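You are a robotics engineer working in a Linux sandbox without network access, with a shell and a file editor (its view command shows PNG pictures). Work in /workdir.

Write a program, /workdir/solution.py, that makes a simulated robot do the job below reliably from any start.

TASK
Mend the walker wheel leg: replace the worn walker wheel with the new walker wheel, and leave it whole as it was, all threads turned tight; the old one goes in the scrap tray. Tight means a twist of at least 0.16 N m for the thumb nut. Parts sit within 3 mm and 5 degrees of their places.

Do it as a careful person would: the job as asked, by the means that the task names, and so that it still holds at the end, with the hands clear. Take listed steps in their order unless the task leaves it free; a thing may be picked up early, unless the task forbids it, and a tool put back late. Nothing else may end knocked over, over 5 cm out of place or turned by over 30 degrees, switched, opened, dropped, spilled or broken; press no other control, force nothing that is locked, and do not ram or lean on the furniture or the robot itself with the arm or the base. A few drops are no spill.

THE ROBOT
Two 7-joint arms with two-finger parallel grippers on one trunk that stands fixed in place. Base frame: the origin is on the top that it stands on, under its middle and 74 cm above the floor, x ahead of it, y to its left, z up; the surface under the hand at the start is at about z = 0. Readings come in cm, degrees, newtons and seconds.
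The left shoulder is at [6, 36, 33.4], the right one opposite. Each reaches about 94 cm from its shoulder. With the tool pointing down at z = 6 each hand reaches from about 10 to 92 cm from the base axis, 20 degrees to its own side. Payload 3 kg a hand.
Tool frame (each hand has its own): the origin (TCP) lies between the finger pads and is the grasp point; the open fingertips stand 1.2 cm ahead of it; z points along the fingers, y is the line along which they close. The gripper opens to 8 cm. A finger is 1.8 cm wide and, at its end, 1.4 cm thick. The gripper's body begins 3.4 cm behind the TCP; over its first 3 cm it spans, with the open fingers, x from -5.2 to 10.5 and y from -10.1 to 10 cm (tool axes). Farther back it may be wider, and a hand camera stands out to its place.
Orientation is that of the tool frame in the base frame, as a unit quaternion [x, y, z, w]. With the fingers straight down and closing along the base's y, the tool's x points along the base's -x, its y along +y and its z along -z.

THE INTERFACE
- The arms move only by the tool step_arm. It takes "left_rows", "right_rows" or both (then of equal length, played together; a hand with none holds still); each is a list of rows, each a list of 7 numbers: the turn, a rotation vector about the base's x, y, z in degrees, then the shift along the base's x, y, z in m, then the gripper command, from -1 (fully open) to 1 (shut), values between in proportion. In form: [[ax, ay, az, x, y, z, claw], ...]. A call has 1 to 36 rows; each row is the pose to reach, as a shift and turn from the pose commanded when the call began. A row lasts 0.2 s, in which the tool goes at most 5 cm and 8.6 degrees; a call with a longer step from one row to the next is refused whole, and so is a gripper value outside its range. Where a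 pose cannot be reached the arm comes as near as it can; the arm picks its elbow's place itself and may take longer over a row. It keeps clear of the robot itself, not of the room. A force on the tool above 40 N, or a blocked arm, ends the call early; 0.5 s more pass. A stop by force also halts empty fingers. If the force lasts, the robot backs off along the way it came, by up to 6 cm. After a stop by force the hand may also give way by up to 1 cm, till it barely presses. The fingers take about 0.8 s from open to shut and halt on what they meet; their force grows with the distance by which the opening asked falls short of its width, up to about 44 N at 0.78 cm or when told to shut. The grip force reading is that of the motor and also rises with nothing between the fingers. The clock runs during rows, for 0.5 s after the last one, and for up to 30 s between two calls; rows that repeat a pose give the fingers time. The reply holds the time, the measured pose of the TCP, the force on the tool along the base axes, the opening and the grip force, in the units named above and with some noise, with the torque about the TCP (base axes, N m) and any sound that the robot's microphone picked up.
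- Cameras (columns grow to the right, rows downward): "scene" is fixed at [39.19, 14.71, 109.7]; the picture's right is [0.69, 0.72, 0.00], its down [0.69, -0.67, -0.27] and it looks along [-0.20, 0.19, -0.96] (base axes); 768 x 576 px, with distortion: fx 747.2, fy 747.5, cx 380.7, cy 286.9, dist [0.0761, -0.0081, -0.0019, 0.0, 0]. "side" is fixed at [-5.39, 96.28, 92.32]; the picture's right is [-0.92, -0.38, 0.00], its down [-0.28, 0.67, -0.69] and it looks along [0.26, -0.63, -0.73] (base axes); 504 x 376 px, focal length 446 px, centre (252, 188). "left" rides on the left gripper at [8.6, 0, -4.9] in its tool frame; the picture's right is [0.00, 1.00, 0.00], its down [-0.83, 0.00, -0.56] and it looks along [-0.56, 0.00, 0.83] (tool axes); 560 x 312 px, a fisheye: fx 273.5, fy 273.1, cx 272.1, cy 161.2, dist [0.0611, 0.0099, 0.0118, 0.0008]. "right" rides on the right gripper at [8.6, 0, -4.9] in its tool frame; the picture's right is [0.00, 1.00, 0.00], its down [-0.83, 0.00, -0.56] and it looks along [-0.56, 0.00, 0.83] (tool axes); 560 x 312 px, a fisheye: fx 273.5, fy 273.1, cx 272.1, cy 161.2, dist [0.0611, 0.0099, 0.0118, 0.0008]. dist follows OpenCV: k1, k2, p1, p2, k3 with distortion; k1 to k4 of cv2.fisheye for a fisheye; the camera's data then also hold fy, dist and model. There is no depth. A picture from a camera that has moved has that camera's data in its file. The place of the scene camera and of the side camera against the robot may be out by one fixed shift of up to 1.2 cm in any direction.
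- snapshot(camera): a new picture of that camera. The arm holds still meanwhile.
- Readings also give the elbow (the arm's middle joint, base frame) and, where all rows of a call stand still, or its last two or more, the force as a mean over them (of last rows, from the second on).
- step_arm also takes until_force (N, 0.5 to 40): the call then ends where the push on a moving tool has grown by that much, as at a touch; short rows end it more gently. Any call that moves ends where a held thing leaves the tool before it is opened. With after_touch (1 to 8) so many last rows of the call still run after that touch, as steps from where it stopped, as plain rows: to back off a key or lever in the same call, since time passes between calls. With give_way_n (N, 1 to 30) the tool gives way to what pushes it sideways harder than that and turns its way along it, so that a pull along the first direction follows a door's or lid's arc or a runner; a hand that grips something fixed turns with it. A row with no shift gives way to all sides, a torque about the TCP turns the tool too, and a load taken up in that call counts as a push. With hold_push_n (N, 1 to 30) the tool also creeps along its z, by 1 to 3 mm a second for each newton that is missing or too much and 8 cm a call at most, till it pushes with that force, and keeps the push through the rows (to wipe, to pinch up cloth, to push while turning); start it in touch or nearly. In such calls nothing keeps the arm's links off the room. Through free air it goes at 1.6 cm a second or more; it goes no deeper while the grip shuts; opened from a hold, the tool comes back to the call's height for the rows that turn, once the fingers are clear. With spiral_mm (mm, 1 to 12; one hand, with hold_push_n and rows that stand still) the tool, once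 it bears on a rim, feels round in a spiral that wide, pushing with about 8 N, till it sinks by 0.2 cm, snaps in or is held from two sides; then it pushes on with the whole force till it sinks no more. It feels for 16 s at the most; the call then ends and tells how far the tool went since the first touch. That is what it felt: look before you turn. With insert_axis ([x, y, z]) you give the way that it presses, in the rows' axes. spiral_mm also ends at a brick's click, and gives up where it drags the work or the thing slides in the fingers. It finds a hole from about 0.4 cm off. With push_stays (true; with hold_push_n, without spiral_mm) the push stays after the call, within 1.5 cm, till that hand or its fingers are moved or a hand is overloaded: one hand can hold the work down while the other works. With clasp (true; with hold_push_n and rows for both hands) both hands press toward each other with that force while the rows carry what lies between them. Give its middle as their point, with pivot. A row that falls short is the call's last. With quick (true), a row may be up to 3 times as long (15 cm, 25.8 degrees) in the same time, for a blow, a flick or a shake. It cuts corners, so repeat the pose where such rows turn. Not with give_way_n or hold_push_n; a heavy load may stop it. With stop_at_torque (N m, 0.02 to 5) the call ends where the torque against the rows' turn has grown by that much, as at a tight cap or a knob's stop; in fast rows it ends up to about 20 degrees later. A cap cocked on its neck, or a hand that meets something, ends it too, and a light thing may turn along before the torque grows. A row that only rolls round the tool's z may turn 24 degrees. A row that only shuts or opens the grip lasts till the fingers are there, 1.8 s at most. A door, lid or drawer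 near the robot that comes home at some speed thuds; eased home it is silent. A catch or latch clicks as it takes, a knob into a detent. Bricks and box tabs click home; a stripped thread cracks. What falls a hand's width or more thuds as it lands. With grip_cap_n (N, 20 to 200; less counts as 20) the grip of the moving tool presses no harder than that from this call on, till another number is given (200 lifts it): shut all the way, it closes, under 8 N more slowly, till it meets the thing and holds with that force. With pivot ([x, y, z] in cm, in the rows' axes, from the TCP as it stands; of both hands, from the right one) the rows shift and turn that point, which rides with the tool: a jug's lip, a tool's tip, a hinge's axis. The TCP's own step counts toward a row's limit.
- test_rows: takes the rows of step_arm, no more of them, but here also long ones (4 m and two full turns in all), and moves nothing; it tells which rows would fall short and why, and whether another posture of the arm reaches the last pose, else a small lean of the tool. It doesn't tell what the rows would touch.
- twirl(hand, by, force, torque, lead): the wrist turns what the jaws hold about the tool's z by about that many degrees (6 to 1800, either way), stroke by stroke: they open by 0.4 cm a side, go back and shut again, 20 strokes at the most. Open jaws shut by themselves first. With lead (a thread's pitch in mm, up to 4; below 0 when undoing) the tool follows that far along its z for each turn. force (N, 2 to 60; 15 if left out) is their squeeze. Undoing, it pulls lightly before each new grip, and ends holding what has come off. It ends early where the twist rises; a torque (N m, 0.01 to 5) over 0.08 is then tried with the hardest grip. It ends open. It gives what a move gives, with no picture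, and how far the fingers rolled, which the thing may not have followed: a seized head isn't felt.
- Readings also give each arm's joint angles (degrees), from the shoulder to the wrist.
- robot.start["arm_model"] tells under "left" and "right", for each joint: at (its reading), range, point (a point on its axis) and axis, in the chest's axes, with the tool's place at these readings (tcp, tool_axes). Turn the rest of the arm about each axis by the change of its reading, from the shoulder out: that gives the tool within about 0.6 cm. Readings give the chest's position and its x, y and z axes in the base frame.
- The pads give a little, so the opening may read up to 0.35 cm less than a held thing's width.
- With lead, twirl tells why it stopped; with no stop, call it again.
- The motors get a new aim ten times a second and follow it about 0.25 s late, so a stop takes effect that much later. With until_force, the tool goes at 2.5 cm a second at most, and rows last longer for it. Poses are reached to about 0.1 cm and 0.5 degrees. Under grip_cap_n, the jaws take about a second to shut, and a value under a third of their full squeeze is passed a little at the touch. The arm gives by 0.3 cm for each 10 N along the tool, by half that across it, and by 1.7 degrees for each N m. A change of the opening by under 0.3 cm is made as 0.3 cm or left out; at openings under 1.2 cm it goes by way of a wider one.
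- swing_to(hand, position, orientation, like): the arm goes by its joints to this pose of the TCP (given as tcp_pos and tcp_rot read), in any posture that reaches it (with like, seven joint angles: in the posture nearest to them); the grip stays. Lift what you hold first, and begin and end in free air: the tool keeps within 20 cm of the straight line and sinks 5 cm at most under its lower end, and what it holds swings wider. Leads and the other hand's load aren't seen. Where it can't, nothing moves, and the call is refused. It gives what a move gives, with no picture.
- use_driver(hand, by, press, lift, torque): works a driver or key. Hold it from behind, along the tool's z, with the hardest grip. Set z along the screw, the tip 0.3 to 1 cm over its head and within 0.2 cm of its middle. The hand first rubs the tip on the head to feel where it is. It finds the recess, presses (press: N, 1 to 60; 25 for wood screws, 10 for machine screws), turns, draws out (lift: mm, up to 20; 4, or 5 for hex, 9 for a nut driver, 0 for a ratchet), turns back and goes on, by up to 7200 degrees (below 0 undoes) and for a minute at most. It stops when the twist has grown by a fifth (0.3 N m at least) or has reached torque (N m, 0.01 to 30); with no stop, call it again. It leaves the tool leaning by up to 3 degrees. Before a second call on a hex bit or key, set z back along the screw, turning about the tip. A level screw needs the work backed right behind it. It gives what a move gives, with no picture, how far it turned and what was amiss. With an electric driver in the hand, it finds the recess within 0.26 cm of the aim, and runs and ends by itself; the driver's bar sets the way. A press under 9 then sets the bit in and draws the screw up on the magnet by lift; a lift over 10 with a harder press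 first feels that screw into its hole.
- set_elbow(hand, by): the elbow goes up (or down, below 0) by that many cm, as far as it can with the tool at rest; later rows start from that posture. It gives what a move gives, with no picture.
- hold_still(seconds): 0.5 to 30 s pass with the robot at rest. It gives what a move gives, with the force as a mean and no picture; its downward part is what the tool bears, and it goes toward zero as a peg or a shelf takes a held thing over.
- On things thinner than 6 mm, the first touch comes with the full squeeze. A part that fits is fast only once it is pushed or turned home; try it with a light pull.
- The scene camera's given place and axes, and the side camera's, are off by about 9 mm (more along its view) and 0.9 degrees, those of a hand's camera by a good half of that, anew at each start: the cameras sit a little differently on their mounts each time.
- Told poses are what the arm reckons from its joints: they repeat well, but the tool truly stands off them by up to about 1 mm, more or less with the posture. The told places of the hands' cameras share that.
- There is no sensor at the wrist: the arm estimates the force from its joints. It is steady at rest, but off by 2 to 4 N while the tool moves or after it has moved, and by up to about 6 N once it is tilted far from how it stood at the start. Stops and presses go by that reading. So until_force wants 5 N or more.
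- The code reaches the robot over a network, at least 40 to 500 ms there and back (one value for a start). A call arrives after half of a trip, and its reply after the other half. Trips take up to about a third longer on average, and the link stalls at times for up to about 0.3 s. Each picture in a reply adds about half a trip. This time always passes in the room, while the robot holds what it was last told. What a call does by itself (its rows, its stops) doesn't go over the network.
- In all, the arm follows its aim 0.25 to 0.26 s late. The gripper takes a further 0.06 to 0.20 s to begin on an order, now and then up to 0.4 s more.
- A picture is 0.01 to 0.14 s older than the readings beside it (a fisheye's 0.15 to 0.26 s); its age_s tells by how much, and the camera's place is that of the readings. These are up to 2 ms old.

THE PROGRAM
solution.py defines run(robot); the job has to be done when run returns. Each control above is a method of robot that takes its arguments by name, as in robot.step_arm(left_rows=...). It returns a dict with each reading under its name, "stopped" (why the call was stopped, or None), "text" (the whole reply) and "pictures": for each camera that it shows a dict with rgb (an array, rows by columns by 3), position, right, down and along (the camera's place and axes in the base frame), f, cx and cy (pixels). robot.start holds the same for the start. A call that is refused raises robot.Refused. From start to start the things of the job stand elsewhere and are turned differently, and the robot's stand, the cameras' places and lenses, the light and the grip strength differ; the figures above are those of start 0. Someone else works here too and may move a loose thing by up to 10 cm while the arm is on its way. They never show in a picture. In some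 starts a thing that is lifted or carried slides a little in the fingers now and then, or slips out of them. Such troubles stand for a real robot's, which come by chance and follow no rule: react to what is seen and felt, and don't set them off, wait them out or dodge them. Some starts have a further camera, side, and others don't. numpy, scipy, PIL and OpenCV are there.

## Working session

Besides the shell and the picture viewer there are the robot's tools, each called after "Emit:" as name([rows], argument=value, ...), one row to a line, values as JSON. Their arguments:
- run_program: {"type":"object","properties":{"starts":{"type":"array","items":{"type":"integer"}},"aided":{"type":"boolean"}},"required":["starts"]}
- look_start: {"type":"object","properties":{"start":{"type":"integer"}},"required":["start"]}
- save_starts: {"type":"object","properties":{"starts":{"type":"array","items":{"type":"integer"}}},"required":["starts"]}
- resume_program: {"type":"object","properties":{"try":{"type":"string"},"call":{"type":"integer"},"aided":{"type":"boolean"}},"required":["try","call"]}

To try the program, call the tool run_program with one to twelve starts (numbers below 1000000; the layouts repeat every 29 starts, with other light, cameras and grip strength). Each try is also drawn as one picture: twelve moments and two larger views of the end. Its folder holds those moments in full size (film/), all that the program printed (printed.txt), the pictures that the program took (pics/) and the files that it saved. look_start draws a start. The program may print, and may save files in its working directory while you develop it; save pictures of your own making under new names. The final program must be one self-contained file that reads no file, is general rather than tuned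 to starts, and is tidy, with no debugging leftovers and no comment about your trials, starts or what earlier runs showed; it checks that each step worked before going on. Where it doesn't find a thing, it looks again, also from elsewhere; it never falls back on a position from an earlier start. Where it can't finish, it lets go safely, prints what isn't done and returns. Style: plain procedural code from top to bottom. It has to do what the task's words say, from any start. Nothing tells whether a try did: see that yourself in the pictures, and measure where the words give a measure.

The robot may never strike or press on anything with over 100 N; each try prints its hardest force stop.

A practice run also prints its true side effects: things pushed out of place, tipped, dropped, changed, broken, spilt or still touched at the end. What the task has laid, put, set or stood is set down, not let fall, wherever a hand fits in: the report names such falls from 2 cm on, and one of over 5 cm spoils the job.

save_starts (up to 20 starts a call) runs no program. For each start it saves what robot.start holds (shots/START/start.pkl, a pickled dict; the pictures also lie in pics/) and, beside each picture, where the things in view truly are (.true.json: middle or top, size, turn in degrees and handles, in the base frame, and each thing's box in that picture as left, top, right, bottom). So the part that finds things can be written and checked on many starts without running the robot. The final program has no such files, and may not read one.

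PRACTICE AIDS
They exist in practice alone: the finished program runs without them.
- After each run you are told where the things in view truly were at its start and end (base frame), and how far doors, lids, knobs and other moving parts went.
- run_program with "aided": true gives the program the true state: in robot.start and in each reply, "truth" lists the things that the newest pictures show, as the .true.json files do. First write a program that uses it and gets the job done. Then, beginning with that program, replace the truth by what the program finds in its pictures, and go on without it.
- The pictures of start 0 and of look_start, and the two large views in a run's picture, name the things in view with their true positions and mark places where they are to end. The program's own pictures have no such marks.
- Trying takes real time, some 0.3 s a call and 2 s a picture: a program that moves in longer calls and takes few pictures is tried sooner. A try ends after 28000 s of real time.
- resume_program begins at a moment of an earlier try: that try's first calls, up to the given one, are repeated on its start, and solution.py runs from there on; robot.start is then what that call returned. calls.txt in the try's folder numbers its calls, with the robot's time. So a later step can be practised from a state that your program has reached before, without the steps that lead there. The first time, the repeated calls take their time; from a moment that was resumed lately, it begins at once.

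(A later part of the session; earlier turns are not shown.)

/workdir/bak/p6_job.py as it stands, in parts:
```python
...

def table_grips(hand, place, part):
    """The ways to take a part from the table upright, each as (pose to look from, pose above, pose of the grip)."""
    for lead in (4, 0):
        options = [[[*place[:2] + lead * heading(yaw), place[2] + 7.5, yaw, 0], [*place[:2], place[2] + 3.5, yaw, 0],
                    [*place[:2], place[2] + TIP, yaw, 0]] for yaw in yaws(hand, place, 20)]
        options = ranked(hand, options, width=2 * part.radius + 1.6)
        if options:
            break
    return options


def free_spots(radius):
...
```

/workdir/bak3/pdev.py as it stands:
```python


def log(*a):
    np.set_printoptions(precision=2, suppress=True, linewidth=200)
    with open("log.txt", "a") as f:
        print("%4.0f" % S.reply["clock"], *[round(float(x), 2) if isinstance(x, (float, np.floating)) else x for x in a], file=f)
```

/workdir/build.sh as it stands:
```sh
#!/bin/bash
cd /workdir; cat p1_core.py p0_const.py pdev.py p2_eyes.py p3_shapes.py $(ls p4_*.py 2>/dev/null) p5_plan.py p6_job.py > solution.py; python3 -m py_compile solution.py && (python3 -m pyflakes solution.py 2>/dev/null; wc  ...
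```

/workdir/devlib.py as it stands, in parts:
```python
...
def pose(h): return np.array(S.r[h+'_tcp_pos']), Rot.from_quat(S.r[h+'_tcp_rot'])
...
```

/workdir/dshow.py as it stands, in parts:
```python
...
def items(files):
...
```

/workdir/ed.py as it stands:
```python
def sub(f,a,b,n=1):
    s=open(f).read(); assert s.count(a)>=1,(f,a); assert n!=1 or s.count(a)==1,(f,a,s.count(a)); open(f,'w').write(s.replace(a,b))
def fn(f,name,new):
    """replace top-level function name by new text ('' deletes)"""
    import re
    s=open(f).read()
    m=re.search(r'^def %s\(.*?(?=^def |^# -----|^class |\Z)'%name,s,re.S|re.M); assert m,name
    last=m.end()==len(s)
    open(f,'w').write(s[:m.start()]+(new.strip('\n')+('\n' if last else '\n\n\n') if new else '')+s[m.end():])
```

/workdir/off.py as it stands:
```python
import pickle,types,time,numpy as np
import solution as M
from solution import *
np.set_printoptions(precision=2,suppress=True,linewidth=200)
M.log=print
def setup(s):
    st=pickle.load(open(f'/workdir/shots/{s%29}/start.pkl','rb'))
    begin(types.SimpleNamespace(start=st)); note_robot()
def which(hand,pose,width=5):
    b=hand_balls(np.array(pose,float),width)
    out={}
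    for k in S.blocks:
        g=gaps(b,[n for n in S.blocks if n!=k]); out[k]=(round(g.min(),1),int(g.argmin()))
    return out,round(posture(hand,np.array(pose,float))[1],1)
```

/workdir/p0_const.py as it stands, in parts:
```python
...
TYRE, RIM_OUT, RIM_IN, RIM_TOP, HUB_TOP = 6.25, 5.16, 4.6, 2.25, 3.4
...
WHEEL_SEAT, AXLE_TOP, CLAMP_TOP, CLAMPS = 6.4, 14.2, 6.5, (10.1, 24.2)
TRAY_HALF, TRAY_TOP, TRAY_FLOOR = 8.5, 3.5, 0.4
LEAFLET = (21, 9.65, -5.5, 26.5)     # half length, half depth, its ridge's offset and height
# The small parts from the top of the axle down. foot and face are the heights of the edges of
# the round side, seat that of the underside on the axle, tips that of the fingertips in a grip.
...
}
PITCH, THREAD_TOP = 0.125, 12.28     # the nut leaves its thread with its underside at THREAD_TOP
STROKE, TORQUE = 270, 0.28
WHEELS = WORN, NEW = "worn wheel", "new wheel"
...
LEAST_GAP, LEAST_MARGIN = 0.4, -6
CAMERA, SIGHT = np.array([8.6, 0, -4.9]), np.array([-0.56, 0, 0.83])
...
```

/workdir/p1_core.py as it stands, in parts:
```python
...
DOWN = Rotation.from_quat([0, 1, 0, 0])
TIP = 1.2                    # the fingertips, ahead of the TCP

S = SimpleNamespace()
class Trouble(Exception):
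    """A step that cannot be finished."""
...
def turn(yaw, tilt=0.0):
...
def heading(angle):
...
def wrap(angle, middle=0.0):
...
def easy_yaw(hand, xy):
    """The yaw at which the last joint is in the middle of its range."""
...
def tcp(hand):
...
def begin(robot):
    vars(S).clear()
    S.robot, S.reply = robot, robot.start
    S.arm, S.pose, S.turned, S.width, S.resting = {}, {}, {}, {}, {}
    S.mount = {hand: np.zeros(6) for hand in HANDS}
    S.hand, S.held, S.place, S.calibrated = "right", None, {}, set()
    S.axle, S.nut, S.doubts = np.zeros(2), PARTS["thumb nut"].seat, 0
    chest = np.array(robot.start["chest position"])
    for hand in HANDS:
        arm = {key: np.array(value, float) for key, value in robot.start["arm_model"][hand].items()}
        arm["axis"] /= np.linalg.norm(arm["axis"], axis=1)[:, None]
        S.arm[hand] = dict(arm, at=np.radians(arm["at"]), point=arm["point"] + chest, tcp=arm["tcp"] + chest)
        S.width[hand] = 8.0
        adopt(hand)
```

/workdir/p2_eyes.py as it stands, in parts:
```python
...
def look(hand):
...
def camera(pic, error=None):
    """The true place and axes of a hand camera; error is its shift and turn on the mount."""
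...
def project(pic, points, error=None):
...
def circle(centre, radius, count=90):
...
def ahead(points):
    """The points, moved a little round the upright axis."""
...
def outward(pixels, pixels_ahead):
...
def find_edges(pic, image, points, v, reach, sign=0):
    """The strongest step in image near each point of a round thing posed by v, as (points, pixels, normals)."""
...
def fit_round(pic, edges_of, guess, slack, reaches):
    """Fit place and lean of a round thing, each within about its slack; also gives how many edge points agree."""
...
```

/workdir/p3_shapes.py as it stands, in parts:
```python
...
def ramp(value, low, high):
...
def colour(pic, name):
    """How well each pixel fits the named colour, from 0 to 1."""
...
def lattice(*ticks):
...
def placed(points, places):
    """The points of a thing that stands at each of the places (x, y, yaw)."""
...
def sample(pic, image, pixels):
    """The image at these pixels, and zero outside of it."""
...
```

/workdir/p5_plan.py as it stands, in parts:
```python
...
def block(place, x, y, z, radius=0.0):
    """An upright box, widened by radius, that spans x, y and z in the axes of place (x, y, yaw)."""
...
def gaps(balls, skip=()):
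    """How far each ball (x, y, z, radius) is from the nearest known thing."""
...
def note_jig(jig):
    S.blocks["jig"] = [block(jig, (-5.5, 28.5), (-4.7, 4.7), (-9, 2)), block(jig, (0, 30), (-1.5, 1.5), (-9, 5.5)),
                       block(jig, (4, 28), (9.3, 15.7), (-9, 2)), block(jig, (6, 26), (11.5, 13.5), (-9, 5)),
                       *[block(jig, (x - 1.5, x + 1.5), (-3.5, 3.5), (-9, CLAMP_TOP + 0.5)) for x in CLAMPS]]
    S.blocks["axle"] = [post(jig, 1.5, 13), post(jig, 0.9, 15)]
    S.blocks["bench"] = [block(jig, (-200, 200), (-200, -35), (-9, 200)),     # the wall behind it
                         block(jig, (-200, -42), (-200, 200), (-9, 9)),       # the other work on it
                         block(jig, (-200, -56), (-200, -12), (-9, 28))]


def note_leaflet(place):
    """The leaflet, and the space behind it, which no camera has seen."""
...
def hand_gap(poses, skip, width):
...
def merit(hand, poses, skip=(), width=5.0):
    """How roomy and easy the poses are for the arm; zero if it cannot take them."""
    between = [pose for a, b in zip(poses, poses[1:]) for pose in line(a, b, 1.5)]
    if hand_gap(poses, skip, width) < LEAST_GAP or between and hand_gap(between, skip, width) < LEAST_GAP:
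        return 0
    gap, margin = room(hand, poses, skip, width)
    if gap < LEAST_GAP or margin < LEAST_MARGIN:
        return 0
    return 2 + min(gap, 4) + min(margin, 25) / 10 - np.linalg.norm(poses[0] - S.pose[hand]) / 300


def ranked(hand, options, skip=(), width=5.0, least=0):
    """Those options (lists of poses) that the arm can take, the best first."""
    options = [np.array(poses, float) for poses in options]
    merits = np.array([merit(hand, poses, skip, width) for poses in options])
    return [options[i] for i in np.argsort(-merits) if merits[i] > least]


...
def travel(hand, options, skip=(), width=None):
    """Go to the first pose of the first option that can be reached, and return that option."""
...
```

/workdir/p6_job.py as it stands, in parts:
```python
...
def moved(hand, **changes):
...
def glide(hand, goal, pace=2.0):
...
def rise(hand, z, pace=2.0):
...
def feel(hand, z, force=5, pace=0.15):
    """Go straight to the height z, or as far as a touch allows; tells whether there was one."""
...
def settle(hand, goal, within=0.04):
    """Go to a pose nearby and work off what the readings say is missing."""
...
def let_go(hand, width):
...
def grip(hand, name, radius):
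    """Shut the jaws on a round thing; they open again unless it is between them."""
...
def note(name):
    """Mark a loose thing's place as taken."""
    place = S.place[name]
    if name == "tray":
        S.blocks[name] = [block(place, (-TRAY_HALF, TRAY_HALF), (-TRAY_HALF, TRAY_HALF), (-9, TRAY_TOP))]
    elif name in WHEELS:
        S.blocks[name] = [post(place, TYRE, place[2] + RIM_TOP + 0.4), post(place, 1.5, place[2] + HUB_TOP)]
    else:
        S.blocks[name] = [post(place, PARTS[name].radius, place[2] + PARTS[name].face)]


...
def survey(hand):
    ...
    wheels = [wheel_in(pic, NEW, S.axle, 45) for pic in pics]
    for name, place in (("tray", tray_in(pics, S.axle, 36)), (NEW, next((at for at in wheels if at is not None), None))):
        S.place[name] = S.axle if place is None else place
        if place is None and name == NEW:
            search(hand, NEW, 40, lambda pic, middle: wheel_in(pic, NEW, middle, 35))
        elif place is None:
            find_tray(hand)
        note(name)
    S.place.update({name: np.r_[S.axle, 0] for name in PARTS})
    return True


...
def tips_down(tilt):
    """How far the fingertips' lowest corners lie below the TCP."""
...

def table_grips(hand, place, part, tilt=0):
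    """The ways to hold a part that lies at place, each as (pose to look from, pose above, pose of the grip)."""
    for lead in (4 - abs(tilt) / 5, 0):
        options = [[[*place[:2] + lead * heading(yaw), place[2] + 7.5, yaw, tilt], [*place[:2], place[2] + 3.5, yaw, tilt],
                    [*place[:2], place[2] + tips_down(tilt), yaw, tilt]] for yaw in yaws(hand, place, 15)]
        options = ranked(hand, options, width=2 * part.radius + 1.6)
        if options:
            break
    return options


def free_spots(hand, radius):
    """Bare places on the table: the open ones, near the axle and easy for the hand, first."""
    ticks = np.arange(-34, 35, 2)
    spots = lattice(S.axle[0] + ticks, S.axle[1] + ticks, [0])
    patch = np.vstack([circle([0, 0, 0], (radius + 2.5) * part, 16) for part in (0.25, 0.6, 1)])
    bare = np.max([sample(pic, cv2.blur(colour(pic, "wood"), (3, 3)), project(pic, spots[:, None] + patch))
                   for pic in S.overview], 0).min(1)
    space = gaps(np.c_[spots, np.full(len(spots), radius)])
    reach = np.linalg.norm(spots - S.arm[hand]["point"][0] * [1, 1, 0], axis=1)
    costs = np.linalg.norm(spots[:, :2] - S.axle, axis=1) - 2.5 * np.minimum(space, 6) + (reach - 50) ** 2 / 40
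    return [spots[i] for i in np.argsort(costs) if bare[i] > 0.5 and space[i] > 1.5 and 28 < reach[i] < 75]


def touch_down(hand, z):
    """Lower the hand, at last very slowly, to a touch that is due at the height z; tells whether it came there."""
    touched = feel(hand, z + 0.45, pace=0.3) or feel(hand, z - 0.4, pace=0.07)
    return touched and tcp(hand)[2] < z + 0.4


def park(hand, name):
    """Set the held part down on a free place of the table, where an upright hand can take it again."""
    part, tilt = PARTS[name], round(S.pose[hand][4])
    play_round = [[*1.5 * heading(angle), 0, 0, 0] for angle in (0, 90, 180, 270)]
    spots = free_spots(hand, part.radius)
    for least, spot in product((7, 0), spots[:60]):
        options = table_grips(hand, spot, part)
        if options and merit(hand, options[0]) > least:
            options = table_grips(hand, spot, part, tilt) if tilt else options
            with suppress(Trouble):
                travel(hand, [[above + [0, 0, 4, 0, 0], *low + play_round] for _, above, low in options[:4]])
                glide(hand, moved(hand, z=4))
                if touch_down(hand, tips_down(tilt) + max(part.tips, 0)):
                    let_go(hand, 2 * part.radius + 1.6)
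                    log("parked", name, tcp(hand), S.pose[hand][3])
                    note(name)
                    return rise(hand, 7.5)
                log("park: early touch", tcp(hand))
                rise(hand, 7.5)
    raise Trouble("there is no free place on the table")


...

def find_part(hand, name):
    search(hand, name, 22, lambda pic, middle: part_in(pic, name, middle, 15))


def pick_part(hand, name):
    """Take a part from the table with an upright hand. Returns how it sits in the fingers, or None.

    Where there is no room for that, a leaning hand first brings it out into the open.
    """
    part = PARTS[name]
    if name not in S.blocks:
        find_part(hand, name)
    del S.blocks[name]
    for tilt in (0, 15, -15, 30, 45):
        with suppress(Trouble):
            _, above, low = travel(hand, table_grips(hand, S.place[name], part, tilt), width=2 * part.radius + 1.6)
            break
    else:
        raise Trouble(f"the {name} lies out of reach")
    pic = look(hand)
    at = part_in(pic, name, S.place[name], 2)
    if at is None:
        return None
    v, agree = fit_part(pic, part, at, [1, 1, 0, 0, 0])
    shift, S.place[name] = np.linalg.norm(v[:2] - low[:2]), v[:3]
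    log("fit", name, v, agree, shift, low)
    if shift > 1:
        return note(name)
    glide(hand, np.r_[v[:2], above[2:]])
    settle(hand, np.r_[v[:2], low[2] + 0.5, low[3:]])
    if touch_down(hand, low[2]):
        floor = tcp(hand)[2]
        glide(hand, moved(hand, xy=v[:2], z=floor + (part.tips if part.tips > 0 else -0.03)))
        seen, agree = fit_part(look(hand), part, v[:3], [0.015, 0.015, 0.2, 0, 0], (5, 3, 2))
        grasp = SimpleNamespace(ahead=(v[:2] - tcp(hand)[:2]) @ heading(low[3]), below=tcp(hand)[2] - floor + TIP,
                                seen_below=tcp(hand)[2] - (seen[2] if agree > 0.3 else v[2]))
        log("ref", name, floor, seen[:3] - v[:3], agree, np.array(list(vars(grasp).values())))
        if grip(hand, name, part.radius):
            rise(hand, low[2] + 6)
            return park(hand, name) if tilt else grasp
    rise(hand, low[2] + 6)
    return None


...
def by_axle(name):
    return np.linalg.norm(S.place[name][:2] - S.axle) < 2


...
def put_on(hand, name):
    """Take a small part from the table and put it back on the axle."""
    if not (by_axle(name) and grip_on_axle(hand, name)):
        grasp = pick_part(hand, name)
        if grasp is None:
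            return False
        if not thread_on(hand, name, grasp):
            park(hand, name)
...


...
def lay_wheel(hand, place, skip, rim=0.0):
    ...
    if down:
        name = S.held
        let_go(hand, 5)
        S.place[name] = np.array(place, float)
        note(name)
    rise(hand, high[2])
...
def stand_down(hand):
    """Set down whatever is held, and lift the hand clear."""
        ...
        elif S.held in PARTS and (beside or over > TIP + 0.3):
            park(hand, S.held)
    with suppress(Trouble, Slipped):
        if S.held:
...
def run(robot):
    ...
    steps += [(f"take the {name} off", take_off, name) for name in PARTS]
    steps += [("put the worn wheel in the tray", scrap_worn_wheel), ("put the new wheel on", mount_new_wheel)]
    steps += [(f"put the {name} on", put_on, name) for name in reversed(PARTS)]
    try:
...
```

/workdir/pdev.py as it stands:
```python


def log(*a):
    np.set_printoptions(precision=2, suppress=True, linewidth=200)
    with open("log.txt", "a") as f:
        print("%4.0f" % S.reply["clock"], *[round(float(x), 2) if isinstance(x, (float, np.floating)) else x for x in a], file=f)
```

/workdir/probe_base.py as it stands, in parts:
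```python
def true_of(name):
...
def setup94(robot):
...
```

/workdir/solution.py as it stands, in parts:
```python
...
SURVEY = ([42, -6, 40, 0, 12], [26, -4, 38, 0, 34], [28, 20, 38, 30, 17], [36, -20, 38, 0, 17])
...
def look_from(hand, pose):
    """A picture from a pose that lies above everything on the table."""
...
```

```bash
cd /workdir && cat > p4_parts.py <<'E'

# ---------------------------------------------------------------- seeing the small parts

def unit(vectors):
    return vectors / (np.linalg.norm(vectors, axis=-1, keepdims=True) + 1e-9)


def waist(part):
    """The height of the middle of a part's round side."""
    return (part.foot + part.face) / 2


def outline(part, count):
    """Points on a part's edges, its underside at the origin, and which show from +x above and from +x below."""
    rings = [(part.radius, part.face, 1), (part.radius, part.foot, -1), *part.holes]
    circles = [circle([0, 0, z], radius, count if radius == part.radius else count // 2) for radius, z, _ in rings]
    points, ends = np.vstack(circles), np.repeat([end for *_, end in rings], [len(ring) for ring in circles])
    in_front = (points[:, 0] > 0.4 * part.radius) & (np.arange(len(points)) < 2 * count)
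    return points, (ends > 0) | in_front, (ends < 0) | in_front


def contrast(pic):
    """The picture on a scale that shows steps alike in light and in shade."""
    return 70 * np.log(pic["rgb"].astype(np.float32) + 20)


def rater(pic, part, blur):
    """A function that tells how well the part fits the picture at given middles and axes: on average, and in sum."""
    gy, gx = np.gradient(cv2.GaussianBlur(contrast(pic), (0, 0), blur), axis=(0, 1))
    slope = gx + 1j * gy
    grain = (slope ** 2).sum(2) / ((abs(slope) ** 2).sum(2) + 9 / blur)
    tone = cv2.blur(colour(pic, part.colour), (3, 3)) * pic.get("open", 1)
    rings, above, below = outline(part, 24)
    sides = lattice([0], [-part.radius, part.radius], np.linspace(part.foot, part.face, 6)[1:-1])
    models = [np.vstack([rings, sides]), np.vstack([ahead(rings), sides + [0, 0, 0.001]]),
              circle([0, 0, waist(part)], 0.72 * part.radius, 8)]

    def rate(middles, axes):
        sight = unit(camera(pic)[0] - middles)
        end_on = (sight * axes).sum(1, keepdims=True)
        front = unit(sight - end_on * axes)
        frames = np.stack([front, np.cross(axes, front), axes], 1)
        pixels, onward, body = (project(pic, middles[:, None] + (model - [0, 0, waist(part)]) @ frames) for model in models)
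        weights = np.c_[np.where(end_on > 0, above, below), np.repeat(1 - end_on ** 2, len(sides), 1)]
        agree = (sample(pic, grain, pixels) * (outward(pixels, onward) @ [1, -1j]) ** 2).real
        agree *= ramp(sample(pic, tone, body).mean(1, keepdims=True), -0.2, 0.5)
        return np.array([np.average(agree, 1, weights), ((agree - 0.3) * weights).sum(1)])

    return rate, tone


def spot_part(pic, part, place, half, lying=False):
    """The best match for a part that stands, or perhaps lies, on the level of place: its score and its middle."""
    rate, tone = rater(pic, part, 1.0)
    step = np.linalg.norm(camera(pic)[0] - place) / pic["f"] * 2
    ticks = np.arange(-half, half + step, step)
    middles = lattice(place[0] + ticks, place[1] + ticks, [place[2] + waist(part)])
    size = int(2 * part.radius / step) | 1
    middles = middles[sample(pic, cv2.blur(tone, (size, size)), project(pic, middles)) > 0.15]
    best = (0.0, place)
    for axis in [UP, *circle([0, 0, 0], 1, 16)[:8 if lying else 0]] if len(middles) else []:
        scores = np.concatenate([rate(some, np.tile(axis, (len(some), 1)))[0]
                                 for some in np.array_split(middles, len(middles) // 4000 + 1)])
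        best = max(best, (scores.max(), middles[scores.argmax()]), key=lambda found: found[0])
    return best


def fit_part(pic, part, guess, slack, reaches=(4, 3, 2)):
    """The place of an upright part's underside and its lean, and the share of its outline that agrees."""
    points, shown, _ = outline(part, 60)
    x, y = camera(pic)[0][:2] - guess[:2]
    points, image = placed(points[shown], [0, 0, np.degrees(np.arctan2(y, x))]), contrast(pic)
    v, agree = fit_round(pic, lambda v, reach: find_edges(pic, image, points, v, reach), guess, np.array(slack), reaches)
    return v, agree / len(points)


def fit_pose(pics, part, guess):
    """How well, with which middle and with which axis, a part fits the pictures; the first shows it at guess."""
    chance = np.random.default_rng(0)
    ray = camera(pics[0])[0] - guess
    middles = guess + np.outer(chance.uniform(-0.8, 2.5, 12000), ray / ray[2]) + chance.normal(0, 0.2, (12000, 3))
    axes = unit(chance.normal(0, 1, (12000, 3)))
    for blur, spread in ((3, 0.2), (2.5, 0.15), (2, 0.1), (1.5, 0.07), (1.2, 0.05), (1, 0.03), (1, 0.02), (1, 0.01)):
        scores, gains = np.mean([rater(pic, part, blur)[0](middles, axes) for pic in pics], 0)
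        order = np.argsort(-gains)
        best = scores[order[0]], middles[order[0]], axes[order[0]]
        kept = np.repeat(order[:100], 20)
        middles = middles[kept] + chance.normal(0, spread, (2000, 3))
        axes = unit(axes[kept] + chance.normal(0, 1.2 * spread, (2000, 3))) * chance.choice([-1, 1], (2000, 1))
    return best
E
python3 - <<'E'
from ed import *
C='p0_const.py'
s=open(C).read()
a=s.index('# The small parts from'); b=s.index('PITCH, THREAD_TOP')
s=s[:a]+'''# The small parts from the top of the axle down. foot and face are the heights of the edges of the
# round side, seat that of the underside on the axle, tips that of the fingertips in a grip.
# holes lists the circles on the upper (1) and the lower (-1) end as (radius, height, end).
PARTS = {
    "axle cap": SimpleNamespace(colour="blue", radius=0.88, foot=0, face=1.45, seat=13.2, tips=0.2, sided=True,
                                holes=[(0.42, 0, -1)]),
    "thumb nut": SimpleNamespace(colour="brass", radius=1.5, foot=0.35, face=1.38, seat=11.5, tips=0.15, sided=True,
                                 holes=[(0.45, 1.38, 1), (0.45, 0, -1), (0.72, 0, -1)]),
    "washer": SimpleNamespace(colour="steel", radius=1.35, foot=0, face=0.25, seat=11.2, tips=-0.1, sided=False,
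                              holes=[(0.45, 0.25, 1), (0.45, 0, -1)]),
    "spacer": SimpleNamespace(colour="black", radius=0.96, foot=0, face=1.4, seat=9.8, tips=0.3, sided=False,
                              holes=[(0.52, 1.4, 1), (0.52, 0, -1)]),
}
TABLE_TILTS = (-32, -16, 0, 16, 32, 47)   # as far as the hand can lean with its fingertips on the table
'''+s[b:]
open(C,'w').write(s)
sub('p1_core.py','TIP = 1.2 ','UP = np.array([0.0, 0, 1])\nTIP = 1.2 ')
P='p5_plan.py'
sub(P,'''(-4.7, 4.7), (-9, 2)), block''','''(-4.7, 4.7), (-9, 1.6)), block''')
sub(P,'''block(jig, (4, 28), (9.3, 15.7), (-9, 2)), block(jig, (6, 26), (11.5, 13.5), (-9, 5)),''','''block(jig, (4, 28), (9.3, 15.7), (-9, 1)), block(jig, (7, 25), (12, 13), (-9, 1.8)),''')
sub(P,'''    return 2 + min(gap, 4) + min(margin, 25) / 10 - np.linalg.norm(poses[0] - S.pose[hand]) / 300
''','''    return 2 + min(gap, 4) + min(margin, 25) / 10
''')
sub(P,'''    return [options[i] for i in np.argsort(-merits) if merits[i] > least]''','''    efforts = np.array([np.linalg.norm(poses[0] - S.pose[hand]) / (150 if S.held else 300) for poses in options])
    return [options[i] for i in np.argsort(efforts - merits) if merits[i] > least]''')
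J='p6_job.py'
fn(J,'views','''
def views(hand, target, distance, headings=None, tilts=(34, 20)):
    """Poses from which the hand camera sees the target from that far or a little farther, past a held wheel too."""
    tilts, sides = ([S.pose[hand][4]], (-18, 18)) if S.held in WHEELS else (tilts, [0])
    for sight in distance + np.array([0, 6, 12]):
        options = [[np.r_[target - turn(yaw, tilt).apply(CAMERA + sight * SIGHT + [0, side, 0]), yaw, tilt]]
                   for yaw in (yaws(hand, target, 30) if headings is None else headings) for tilt in tilts for side in sides]
        options = ranked(hand, options, width=8, least=4)
        if options:
            break
    return options
''')
fn(J,'search','''
def search(hand, name, distance, spot, also=()):
    """Look for a thing where it was last, and then all round; spot(pic, middle) gives its place or None."""
    last = np.r_[S.place[name][:2], 0]
    others = [other for other in S.blocks if other not in ("bench", "robot")]
    around = np.vstack([circle(last, 15, 5), circle(last, 32, 8)])
    for middle in [last, last, *also, *around[gaps(np.c_[around, np.zeros(len(around))], others) > 0]]:
        options = [poses for poses in views(hand, middle, distance) if abs(poses[0] - S.pose[hand]).max() > 8]
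        try:
            travel(hand, options, width=None if S.held else 8)
        except Trouble:
            continue
        place = spot(look(hand), middle)
        log("search", name, middle, place)
        if place is not None:
            S.place[name] = place
            return note(name)
    raise Trouble(f"the {name} was not found")
''')
sub(J,'''        S.blocks[name] = [block(place, (-TRAY_HALF, TRAY_HALF), (-TRAY_HALF, TRAY_HALF), (-9, TRAY_TOP))]
''','''        across, wall = (-TRAY_HALF, TRAY_HALF), (TRAY_HALF - 0.5, TRAY_HALF)
        S.blocks[name] = [block(place, across, across, (-9, TRAY_FLOOR))]
        S.blocks[name] += [block(place + [0, 0, side], across, wall, (-9, TRAY_TOP)) for side in (0, 90, 180, 270)]
''')
fn(J,'table_grips','''
def table_grips(hand, place, part):
    """The ways to take a part that stands at place, each as (pose to look from, pose above, pose of the grip)."""
    for lead in (4, 0):
        options = [[[*place[:2] + lead * heading(yaw), 7.5, yaw, 0], [*place[:2], 3.5, yaw, 0], [*place[:2], TIP, yaw, 0]]
                   for yaw in yaws(hand, place, 15)]
        options = ranked(hand, options, width=2 * part.radius + 1.6)
        if options:
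            break
    return options
''')
sub(J,'''and space[i] > 1.5 and 28 < reach[i] < 75]''','''and space[i] > 1.5 and 30 < reach[i] < 75]''')
fn(J,'touch_down','''
def touch_down(hand, z, doubt=0.4):
    """Lower the hand, at last very slowly, to a touch that is due at the height z; tells whether it came there."""
    touched = feel(hand, z + doubt + 0.05, pace=0.3) or feel(hand, z - doubt, pace=0.07)
    return touched and tcp(hand)[2] < z + doubt
''')
fn(J,'park','''
def park(hand, name, tilt=0, next_tilt=0):
    """Set the held part down with the hand at this tilt, on a free place with room for a grip at the next tilt."""
    part = PARTS[name]
    width, spots = 2 * part.radius + 1.6, free_spots(hand, part.radius)
    stages = [(7.5, tilt), (tips_down(tilt), tilt), (tips_down(next_tilt), next_tilt)]
    leeway = [[*1.5 * heading(angle), 0, 0, 0] for angle in (0, 90, 180, 270)]
    for least, spot in product((7, 5, 0), spots[:60]):
        options = [[[*spot[:2], z, yaw, lean] for z, lean in stages] for yaw in yaws(hand, spot, 15)]
        with suppress(Trouble):
            travel(hand, [[*poses, *poses[-1] + leeway] for poses in ranked(hand, options, (), width, least)[:4]])
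            glide(hand, moved(hand, z=4))
            if touch_down(hand, *((1.8, 0.7) if tilt else (TIP + max(part.tips, 0), 0.4))):
                let_go(hand, width)
                log("parked", name, tcp(hand), S.pose[hand][3:], least)
                note(name)
                return rise(hand, 7.5)
            log("park: early touch", tcp(hand))
            rise(hand, 7.5)
    raise Trouble("there is no free place on the table")
''')
fn(J,'part_in','')
fn(J,'find_part','''
def mask(pic, name, dismissed):
    """Hide the round things that might be taken for the named part."""
    pic["open"] = np.ones(pic["rgb"].shape[:2], np.float32)
    known = [(S.place[other] + [0, 0, HUB_TOP], 1.6) for other in WHEELS if other in S.blocks]
    known += [(S.place[other] + [0, 0, waist(part)], part.radius + 0.2)
              for other, part in PARTS.items() if other != name and other in S.blocks]
    known += [(np.r_[S.axle, z], 1.5) for z in (11, 12.5, 14)] + [(place, 1) for place in dismissed]
    for place, radius in known:
        cv2.fillConvexPoly(pic["open"], np.int32(project(pic, circle(place, radius, 16))), 0)


def find_part(hand, name):
    """Look for a part, and then at it from three sides. Returns its middle and its axis."""
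    part, dismissed, poses = PARTS[name], [], []

    def spot(pic, middle):
        for _ in range(2):
            mask(pic, name, dismissed)
            score, guess = spot_part(pic, part, middle, 7 if middle[2] else 15, lying=name != "washer")
            log("part", name, score, guess)
            if score < 0.42:
                break
            pics = [pic]
            for side in (-100, 0, 100):
                with suppress(Trouble):
                    travel(hand, views(hand, guess, 15, easy_yaw(hand, guess) + side + np.array([-25, 0, 25]), (0, 15)))
                    pics.append(look(hand))
            score, *pose = fit_pose(pics, part, guess)
            log("pose", name, score, *pose, len(pics)); keep(name, pics, guess)
            if score > 0.5 and len(pics) > 1:
                poses.append(pose)
                return pose[0] - [0, 0, waist(part)]
            dismissed.append(guess)
        return None

    search(hand, name, 22, spot, [np.r_[S.axle, WHEEL_SEAT + RIM_TOP]])
    middle, axis = poses[0]
    return middle, axis if part.sided or axis[2] > 0 else -axis


def turning(axis, yaw, tilt):
    """For a grip at this yaw and tilt: the lean that the part can be left at, and the tilt to set it down with."""
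    lean = np.degrees(np.arctan2(axis[:2] @ heading(yaw), axis[2]))
    for goal in sorted((-180, -90, 0, 90, 180), key=lambda goal: (abs(goal), abs(goal - lean))):
        wanted = tilt + goal - lean
        nearest = np.clip(wanted, TABLE_TILTS[0], TABLE_TILTS[-1])
        if abs(wanted - nearest) < (15 if goal else 30):
            return goal, nearest
    return 180, tilt


def fetch(hand, name, middle, axis):
    """Take a part however it lies, and set it down in the open, turned as far toward upright as the hand can."""
    part = PARTS[name]
    width, toward = 2 * part.radius + 1.2, np.degrees(np.arctan2(axis[1], axis[0]))
    floor = max(middle[2] - abs(axis[2]) * (part.face - part.foot) / 2 - np.hypot(*axis[:2]) * part.radius, 0)
    headings = [*yaws(hand, middle, 15), *wrap(toward + np.array([0, 180]), easy_yaw(hand, middle))]
    choices = []
    for yaw, tilt, aside, short in product(headings, TABLE_TILTS, (0, -0.4, 0.4), (0, 0.7, 1.4)):
        askew = abs(axis[:2] @ heading(yaw + 90))
        if askew < 0.3:
            z = max(middle[2] + 0.4, floor + tips_down(tilt)) + short
            poses = np.array([[*middle[:2] + aside * heading(yaw), z + up, yaw, tilt] for up in (5, 0)])
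            if hand_gap(poses[1:], (), width) > LEAST_GAP:
                worth = merit(hand, poses, width=width)
                cost = abs(turning(axis, yaw, tilt)[0]) / 20 + 6 * short + 4 * abs(aside) + 8 * askew + abs(tilt) / 40
                choices += [(cost - worth / 2 + S.chance.uniform(0, 1), poses, short)] if worth else []
    choices.sort(key=lambda choice: choice[0])
    taken = travel(hand, [poses for _, poses, _ in choices], width=width)
    low = taken[1] - [0, 0, next(short for _, poses, short in choices if poses is taken), 0, 0]
    settle(hand, low + [0, 0, 2.5, 0, 0], 0.08)
    feel(hand, low[2], pace=0.1)
    log("fetch", name, low, taken[1][2] - low[2], tcp(hand))
    held = grip(hand, name, part.radius)
    rise(hand, taken[0][2], 1)
    if held:
        goal, tilt = turning(axis, *low[3:])
        park(hand, name, tilt, TABLE_TILTS[-(goal > 0)] if goal else 0)
        del S.blocks[name]


def recover(hand, name):
    """Find a part; tells whether it stands ready on the table, and brings it a step nearer to that if not."""
    middle, axis = find_part(hand, name)
    del S.blocks[name]
    if axis[2] > 0.97 and S.place[name][2] < 0.25 and table_grips(hand, middle, PARTS[name]):
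        S.place[name][2] = 0
        note(name)
        return True
    fetch(hand, name, middle, axis)
    return False
''')
fn(J,'pick_part','''
def pick_part(hand, name):
    """Take a part that stands on the table. Returns how it sits in the fingers, or None."""
    part = PARTS[name]
    del S.blocks[name]
    try:
        _, above, low = travel(hand, table_grips(hand, S.place[name], part), width=2 * part.radius + 1.6)
    except Trouble:
        return fetch(hand, name, *find_part(hand, name))
    pic = look(hand)
    score, at = spot_part(pic, part, S.place[name], 2)
    log("part", name, score, at)
    if score < 0.55:
        return None
    v, agree = fit_part(pic, part, at * [1, 1, 0], [1, 1, 0, 0, 0])
    shift, S.place[name] = np.linalg.norm(v[:2] - low[:2]), v[:3]
    log("fit", name, v, agree, shift, low)
    if shift > 1:
        return note(name)
    glide(hand, np.r_[v[:2], above[2:]])
    settle(hand, np.r_[v[:2], low[2] + 0.5, low[3:]])
    grasp = None
    if touch_down(hand, low[2]):
        floor = tcp(hand)[2]
        glide(hand, moved(hand, xy=v[:2], z=floor + (part.tips if part.tips > 0 else -0.03)))
        seen, agree = fit_part(look(hand), part, v[:3], [0.015, 0.015, 0.2, 0, 0], (5, 3, 2))
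        grasp = SimpleNamespace(ahead=(v[:2] - tcp(hand)[:2]) @ heading(low[3]), below=tcp(hand)[2] - floor + TIP,
                                seen_below=tcp(hand)[2] - (seen[2] if agree > 0.3 else v[2]))
        log("ref", name, floor, seen[:3] - v[:3], agree, np.array(list(vars(grasp).values())))
        grip(hand, name, part.radius)
    rise(hand, low[2] + 6)
    return grasp if S.held else None
''')
sub(J,'''    middle, axis = find_part(hand, name)
    del S.blocks[name]
''','''    middle, axis = find_part(hand, name)
''')
sub(J,'''    middle, axis = poses[0]
''','''    del S.blocks[name]
    middle, axis = poses[0]
''')
sub(J,'''    return np.linalg.norm(S.place[name][:2] - S.axle) < 2
''','''    return name not in S.place or np.linalg.norm(S.place[name][:2] - S.axle) < 2
''')
sub(J,'''    S.place.update({name: np.r_[S.axle, 0] for name in PARTS})
''','')
sub(J,'''        park(hand, name)
    else:
        find_part(hand, name)
    return True
''','''        park(hand, name)
        return True
    if name not in S.place:
        raise Trouble(f"the {name} is not between the fingers")
    try:
        return recover(hand, name)
    except Trouble:
        stand_down(hand)     # it may come to light under the worn wheel
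        return True


def gather(hand):
    return all(name in S.blocks or recover(hand, name) for name in PARTS)
''')
sub(J,'''        grasp = pick_part(hand, name)
''','''        grasp = pick_part(hand, name) if name in S.blocks or recover(hand, name) else None
''')
sub(J,'''    steps += [("put the worn wheel in the tray", scrap_worn_wheel), ("put the new wheel on", mount_new_wheel)]
''','''    steps += [("put the worn wheel in the tray", scrap_worn_wheel), ("gather the small parts", gather),
              ("put the new wheel on", mount_new_wheel)]
''')
sub(J,'''            park(hand, S.held)
''','''            name = S.held
            park(hand, name, np.clip(S.pose[hand][4], TABLE_TILTS[0], TABLE_TILTS[-1]).round())
            del S.blocks[name]
''')
sub('p1_core.py','''    S.axle, S.nut, S.doubts = np.zeros(2), PARTS["thumb nut"].seat, 0
''','''    S.axle, S.nut, S.doubts, S.chance = np.zeros(2), PARTS["thumb nut"].seat, 0, np.random.default_rng(0)
''')
E
cat >> pdev.py <<'E'


def keep(name, pics, guess):
    import pickle
    S.kept = getattr(S, "kept", []) + [(name, getattr(S, "true", None), pics, S.mount["right"], guess)]
    pickle.dump(S.kept, open("drops.pkl", "wb"))
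E
./build.sh; cat > t21.py <<'E'
from dshow import *
for name,t,pics in items(['drops/026.pkl']):
    part=PARTS[name]; c=np.array(t['centre'])
    t0=time.time(); sc,g=spot_part(pics[0],part,c*[1,1,0]+[3,2,0],15,True); t1=time.time()
    print(name,t['tilt'],c,sc,g,t1-t0)
    for sel in ([0,1,2,3],[0,2,3,4]):
        t1=time.time(); s,m,a=fit_pose([pics[i] for i in sel],part,g); print('  ',s,m,a,np.degrees(np.arccos(a[2])),time.time()-t1)
E
python3 t21.py
```

```text
1578 solution.py
thumb nut 158 [19.7  7.9  1.2] 0.6594664892388337 [19.36  7.91  0.86] 1.2817070484161377
   0.7881227388775314 [19.67  7.81  1.03] [ 0.34 -0.01 -0.94] 160.01045336232238 4.08206033706665
   0.8206990712346778 [19.65  7.82  0.94] [ 0.28 -0.01 -0.96] 163.50701246598624 3.4832143783569336
spacer 180 [11.5 -4.7  0.7] 0.8177401607171533 [11.43 -4.81  0.7 ] 0.4640192985534668
   0.8561252607421895 [11.46 -4.78  0.74] [ 0.02 -0.08  1.  ] 4.745254440131571 2.993612051010132
   0.8777611145451808 [11.46 -4.79  0.72] [ 0.01  0.08 -1.  ] 175.45898931889755 2.894622564315796
```

```bash
cd /workdir && cat >> probe_base.py <<'E'

look = shot
_keep = keep
def keep(name, pics, guess):
    S.true = true_of(name)
    log("TRUE", S.true and (S.true["centre"], S.true["tilt"]))
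    _keep(name, pics, guess)

def overview(hand):
    rise(hand,32)
    S.overview=[look_from(hand,p) for p in SURVEY[:2]]
E
cat > probe_flip.py <<'E'
def run(robot):
    setup94(robot); hand="right"; overview(hand)
    for name in ("thumb nut","axle cap","spacer"):
        try:
            for k in range(1 if name=="spacer" else 2):
                S.blocks.pop(name,None)
                middle,axis=find_part(hand,name)
                print(name,"flip",middle.round(2),axis.round(2),S.true and (S.true["centre"],S.true["tilt"]))
                fetch(hand,name,middle,-axis)
            for k in range(5):
                ok=recover(hand,name)
                print(name,"recover",ok,S.true and (S.true["centre"],S.true["tilt"]),round(S.reply["clock"]))
                if ok: break
        except (Trouble,Slipped) as e:
            print(name,"trouble",e); stand_down(hand)
E
./build.sh && cat probe_base.py probe_flip.py >> solution.py
```

```text
1578 solution.py
```

Emit:
resume_program(try="025_start94", call=142, aided=true)

```text
start 94: the program ran to its end; ended at 458 s after 104 calls; force stops 1, the hardest at 40 N; side effects: none; picture: runs/030_start94/film.png
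truly, at the start (base frame, cm): new walker wheel middle [15.7, -10.7, 1.7], turned -174.0 degrees; spacer bush middle [36.0, 4.0, 10.5], turned -90.0 degrees; axle washer middle [36.0, 4.0, 11.3], turned -90.0 degrees; thumb nut middle [36.0, 4.0, 12.2], turned -90.0 degrees; axle cap middle [36.0, 4.0, 14.1], turned -90.0 degrees; worn walker wheel middle [36.0, 4.0, 8.1], turned -90.0 degrees; scrap top [40.8, -18.0, 0.4], turned -75.0 degrees; wheel leaflet middle [61.3, 26.5, 13.3], turned -91.0 degrees; scrap tray middle [40.8, -18.0, 1.8], turned -75.0 degrees; knurled knob middle [41.0, -41.0, 1.0], turned -90.0 degrees; window lid middle [33.0, -42.5, 1.2], turned -90.0 degrees; alarm lens middle [25.0, -44.5, 1.2], turned -90.0 degrees; cup wheel middle [41.5, -55.5, 1.5], turned -50.0 degrees
truly, at the end (base frame, cm): new walker wheel middle [15.7, -10.7, 1.7], turned -174.0 degrees; spacer bush middle [15.8, 1.9, 0.7], turned -39.0 degrees; axle washer middle [12.1, 9.9, 0.1], turned 164.0 degrees; thumb nut middle [55.9, -12.0, 0.7], turned 151.0 degrees; axle cap middle [58.0, -2.0, 0.9], turned -50.0 degrees; worn walker wheel middle [36.0, 4.0, 8.1], turned -90.0 degrees; scrap top [40.8, -18.0, 0.4], turned -75.0 degrees; peg board middle [23.5, 20.0, 0.9], turned -90.0 degrees; scrap tray middle [40.8, -18.0, 1.8], turned -75.0 degrees
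thumb nut flip [53.95 -6.18  0.89] [-0.08  0.03  1.  ] ([54.0, -6.1, 0.7], 0)
thumb nut trouble there is no free place on the table
axle cap flip [47.83 -0.14  0.8 ] [-0.02  0.04  1.  ] ([47.9, 0.0, 0.9], 0)
axle cap trouble there is no free place on the table
spacer flip [23.96 -0.16  0.69] [0.02 0.05 1.  ] ([24.0, -0.1, 0.7], 0)
spacer recover True ([15.8, 1.9, 0.7], 0) 458
```

```bash
cd /workdir && cp runs/030_start94/drops.pkl drops/030.pkl; ./lg.sh 030 94 | cut -c1-150 | awk '/TEST/{n++; if(n>3) next} !/TEST/{n=0} {print}'
```

```text
 271 part thumb nut 0.82 [53.84 -6.18 0.86]
 287 pose thumb nut 0.88 [53.95 -6.18 0.89] [-0.08 0.03 1. ] 4
 287 TRUE ([54.0, -6.1, 0.7], 0)
 287 search thumb nut [53.97 -6.05 0. ] [53.95 -6.18 0.02]
 303 fetch thumb nut [ 53.95 -6.18 1.69 121.88 -32. ] 0.0 [53.95 -6.18 1.71]
 320 parked thumb nut [ 55.94 -12.06 1.72] [115.9 -31.86] 5
 328 part axle cap 0.91 [47.75 -0.2 0.72]
 340 pose axle cap 0.95 [47.83 -0.14 0.8 ] [-0.02 0.04 1. ] 4
 340 TRUE ([47.9, 0.0, 0.9], 0)
 340 search axle cap [47.92 -0.03 0. ] [47.83 -0.14 0.07]
 355 fetch axle cap [ 47.83 -0.14 1.47 115.61 -32. ] 0.0 [47.85 -0.14 1.54]
 356 grip axle cap 1.7 [47.84 -0.14 1.54]
 367 park: early touch [ 55.97 -12.05 2.92]
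 381 parked axle cap [57.92 -2.12 1.53] [ 93.32 -32.02] 5
 389 part spacer 0.91 [23.96 -0.1 0.7 ]
 400 pose spacer 0.95 [23.96 -0.16 0.69] [0.02 0.05 1. ] 4
 400 TRUE ([24.0, -0.1, 0.7], 0)
 400 search spacer [23.96 -0.1 0. ] [23.96 -0.16 -0.01]
 419 STOP stopped in row 25 (right hand): the force on the tool passed its limit at 40 N ; ["", 'stops so far: 1, the hardest at 40 N'] [23.94 -0.16 1
 420 fetch spacer [23.96 -0.16 1.2 33.4 0. ] 0.0 [23.94 -0.16 1.22]
 421 grip spacer 1.79 [23.94 -0.16 1.22]
 440 parked spacer [15.89 1.89 1.28] [165.3 -2.67] 5
 445 part spacer 0.94 [15.7 1.85 0.7 ]
 458 pose spacer 0.94 [15.69 1.84 0.64] [-0. 0.03 1. ] 4
 458 TRUE ([15.8, 1.9, 0.7], 0)
 458 search spacer [15.89 1.88 0. ] [15.69 1.84 -0.06]
```

```bash
cd /workdir && ./build.sh && cat > t22.py <<'E'
from off import *
setup(94)
S.axle=np.array([35.92,3.93]); note_jig(np.r_[S.axle,89.64]); note_leaflet(np.array([61,27.02,91.34]))
for n,p in {WORN:[*S.axle,6.4],NEW:[15.72,-10.67,0],"tray":[40.68,-18.03,15],"axle cap":[47.92,-0.03,0],"washer":[12.01,9.93,0],"spacer":[23.96,-0.1,0]}.items():
    S.place[n]=np.array(p,float); note(n)
hand='right'
t0=time.time()
for y in range(14,-38,-3):
    row=''
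    for x in range(8,70,3):
        if gaps(np.array([[x,y,0,1.5]]))[0]<1.0: row+='  # '; continue
        n=[]
        for tl in ((47,),(-32,),(47,-32)):
            n.append(len(ranked(hand,[[[x,y,7.5,yaw,tl[0]]]+[[x,y,tips_down(t),yaw,t] for t in tl] for yaw in yaws(hand,[x,y],30)],(),4.6)))
        row+=' '+''.join(str(min(k,9)) if k else '.' for k in n)
    print('%4d'%y,row)
print(time.time()-t0)
E
python3 t22.py
```

```text
1578 solution.py
  14  32. 12. 12. 1..  #   #   #   #   #   #   #   #  ... ...  #   #   #   #   #   #   # 
  11  31.  #   #  ...  #   #   #   #   #   #   #   #  ... ...  #   #   #   #   #   #   # 
   8  32.  #   #  ...  #   #   #   #   #   #   #   #  ... ...  #   #   #   #   #   #   # 
   5  .4. 21. 1.. ... ... ... ...  #   #   #   #   #   #  ...  #   #   #   #   #   #   # 
   2  .1. 1.. 2.. ... 1..  #   #   #   #   #   #   #   #   #   #  12. .3. .1. ... ... ...
  -1  ... 1.. 1.. 2.. ...  #   #   #   #   #   #   #  .2.  #   #  .1. 12. .2. .1. ... ...
  -4  ...  #   #   #   #  ... ... ...  #   #   #   #  ... ... .1. .2. 12. .4. 11. 1.. ...
  -7   #   #   #   #   #   #  ... ... ... ... ...  #   #   #  .2. .2. .2. 12. 13. 23. .1.
 -10   #   #   #   #   #   #  ...  #   #   #   #   #   #   #  .1. .3. .1. 22. 23. 23. .1.
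 -13   #   #   #   #   #   #  ...  #   #   #   #   #   #   #   #  .2. .2. 22. 23. 13. .1.
 -16  1..  #   #   #   #  .1. .2.  #   #   #   #   #   #   #   #  .1. .2. .1. 22. 13. .1.
 -19  1.. ...  #   #  22. .1. .2. ...  #   #   #   #   #   #   #  .1. 131 121 21. 13. .1.
 -22  ... ... ... 12. 31. .1. .1. 1..  #   #   #   #   #   #   #   #  .2. .2. 21. 12. .1.
 -25  ... 1.. ... 12. 23. 311 121 ...  #   #   #   #   #   #   #   #  .2. .2. 21. 11. .1.
 -28   #   #  ... 3.. 42. 5.. 1.. ...  #   #   #   #   #  ... ... ... ... 1.. 2.. 1.. .1.
 -31   #   #   #  2.. 3.. 2.. 1.. ... ... ... ... ... ... ... ... ... ... 2.. 2.. 1.. ...
 -34   #   #   #  ... 1.. 1.. 2.. ... ... ... ... ... ... ... ... 1.. 2.. 1.. ... ... ...
 -37   #   #   #   #   #   #   #   #   #   #   #   #   #   #   #   #   #   #   #   #   # 
4.162217855453491
```

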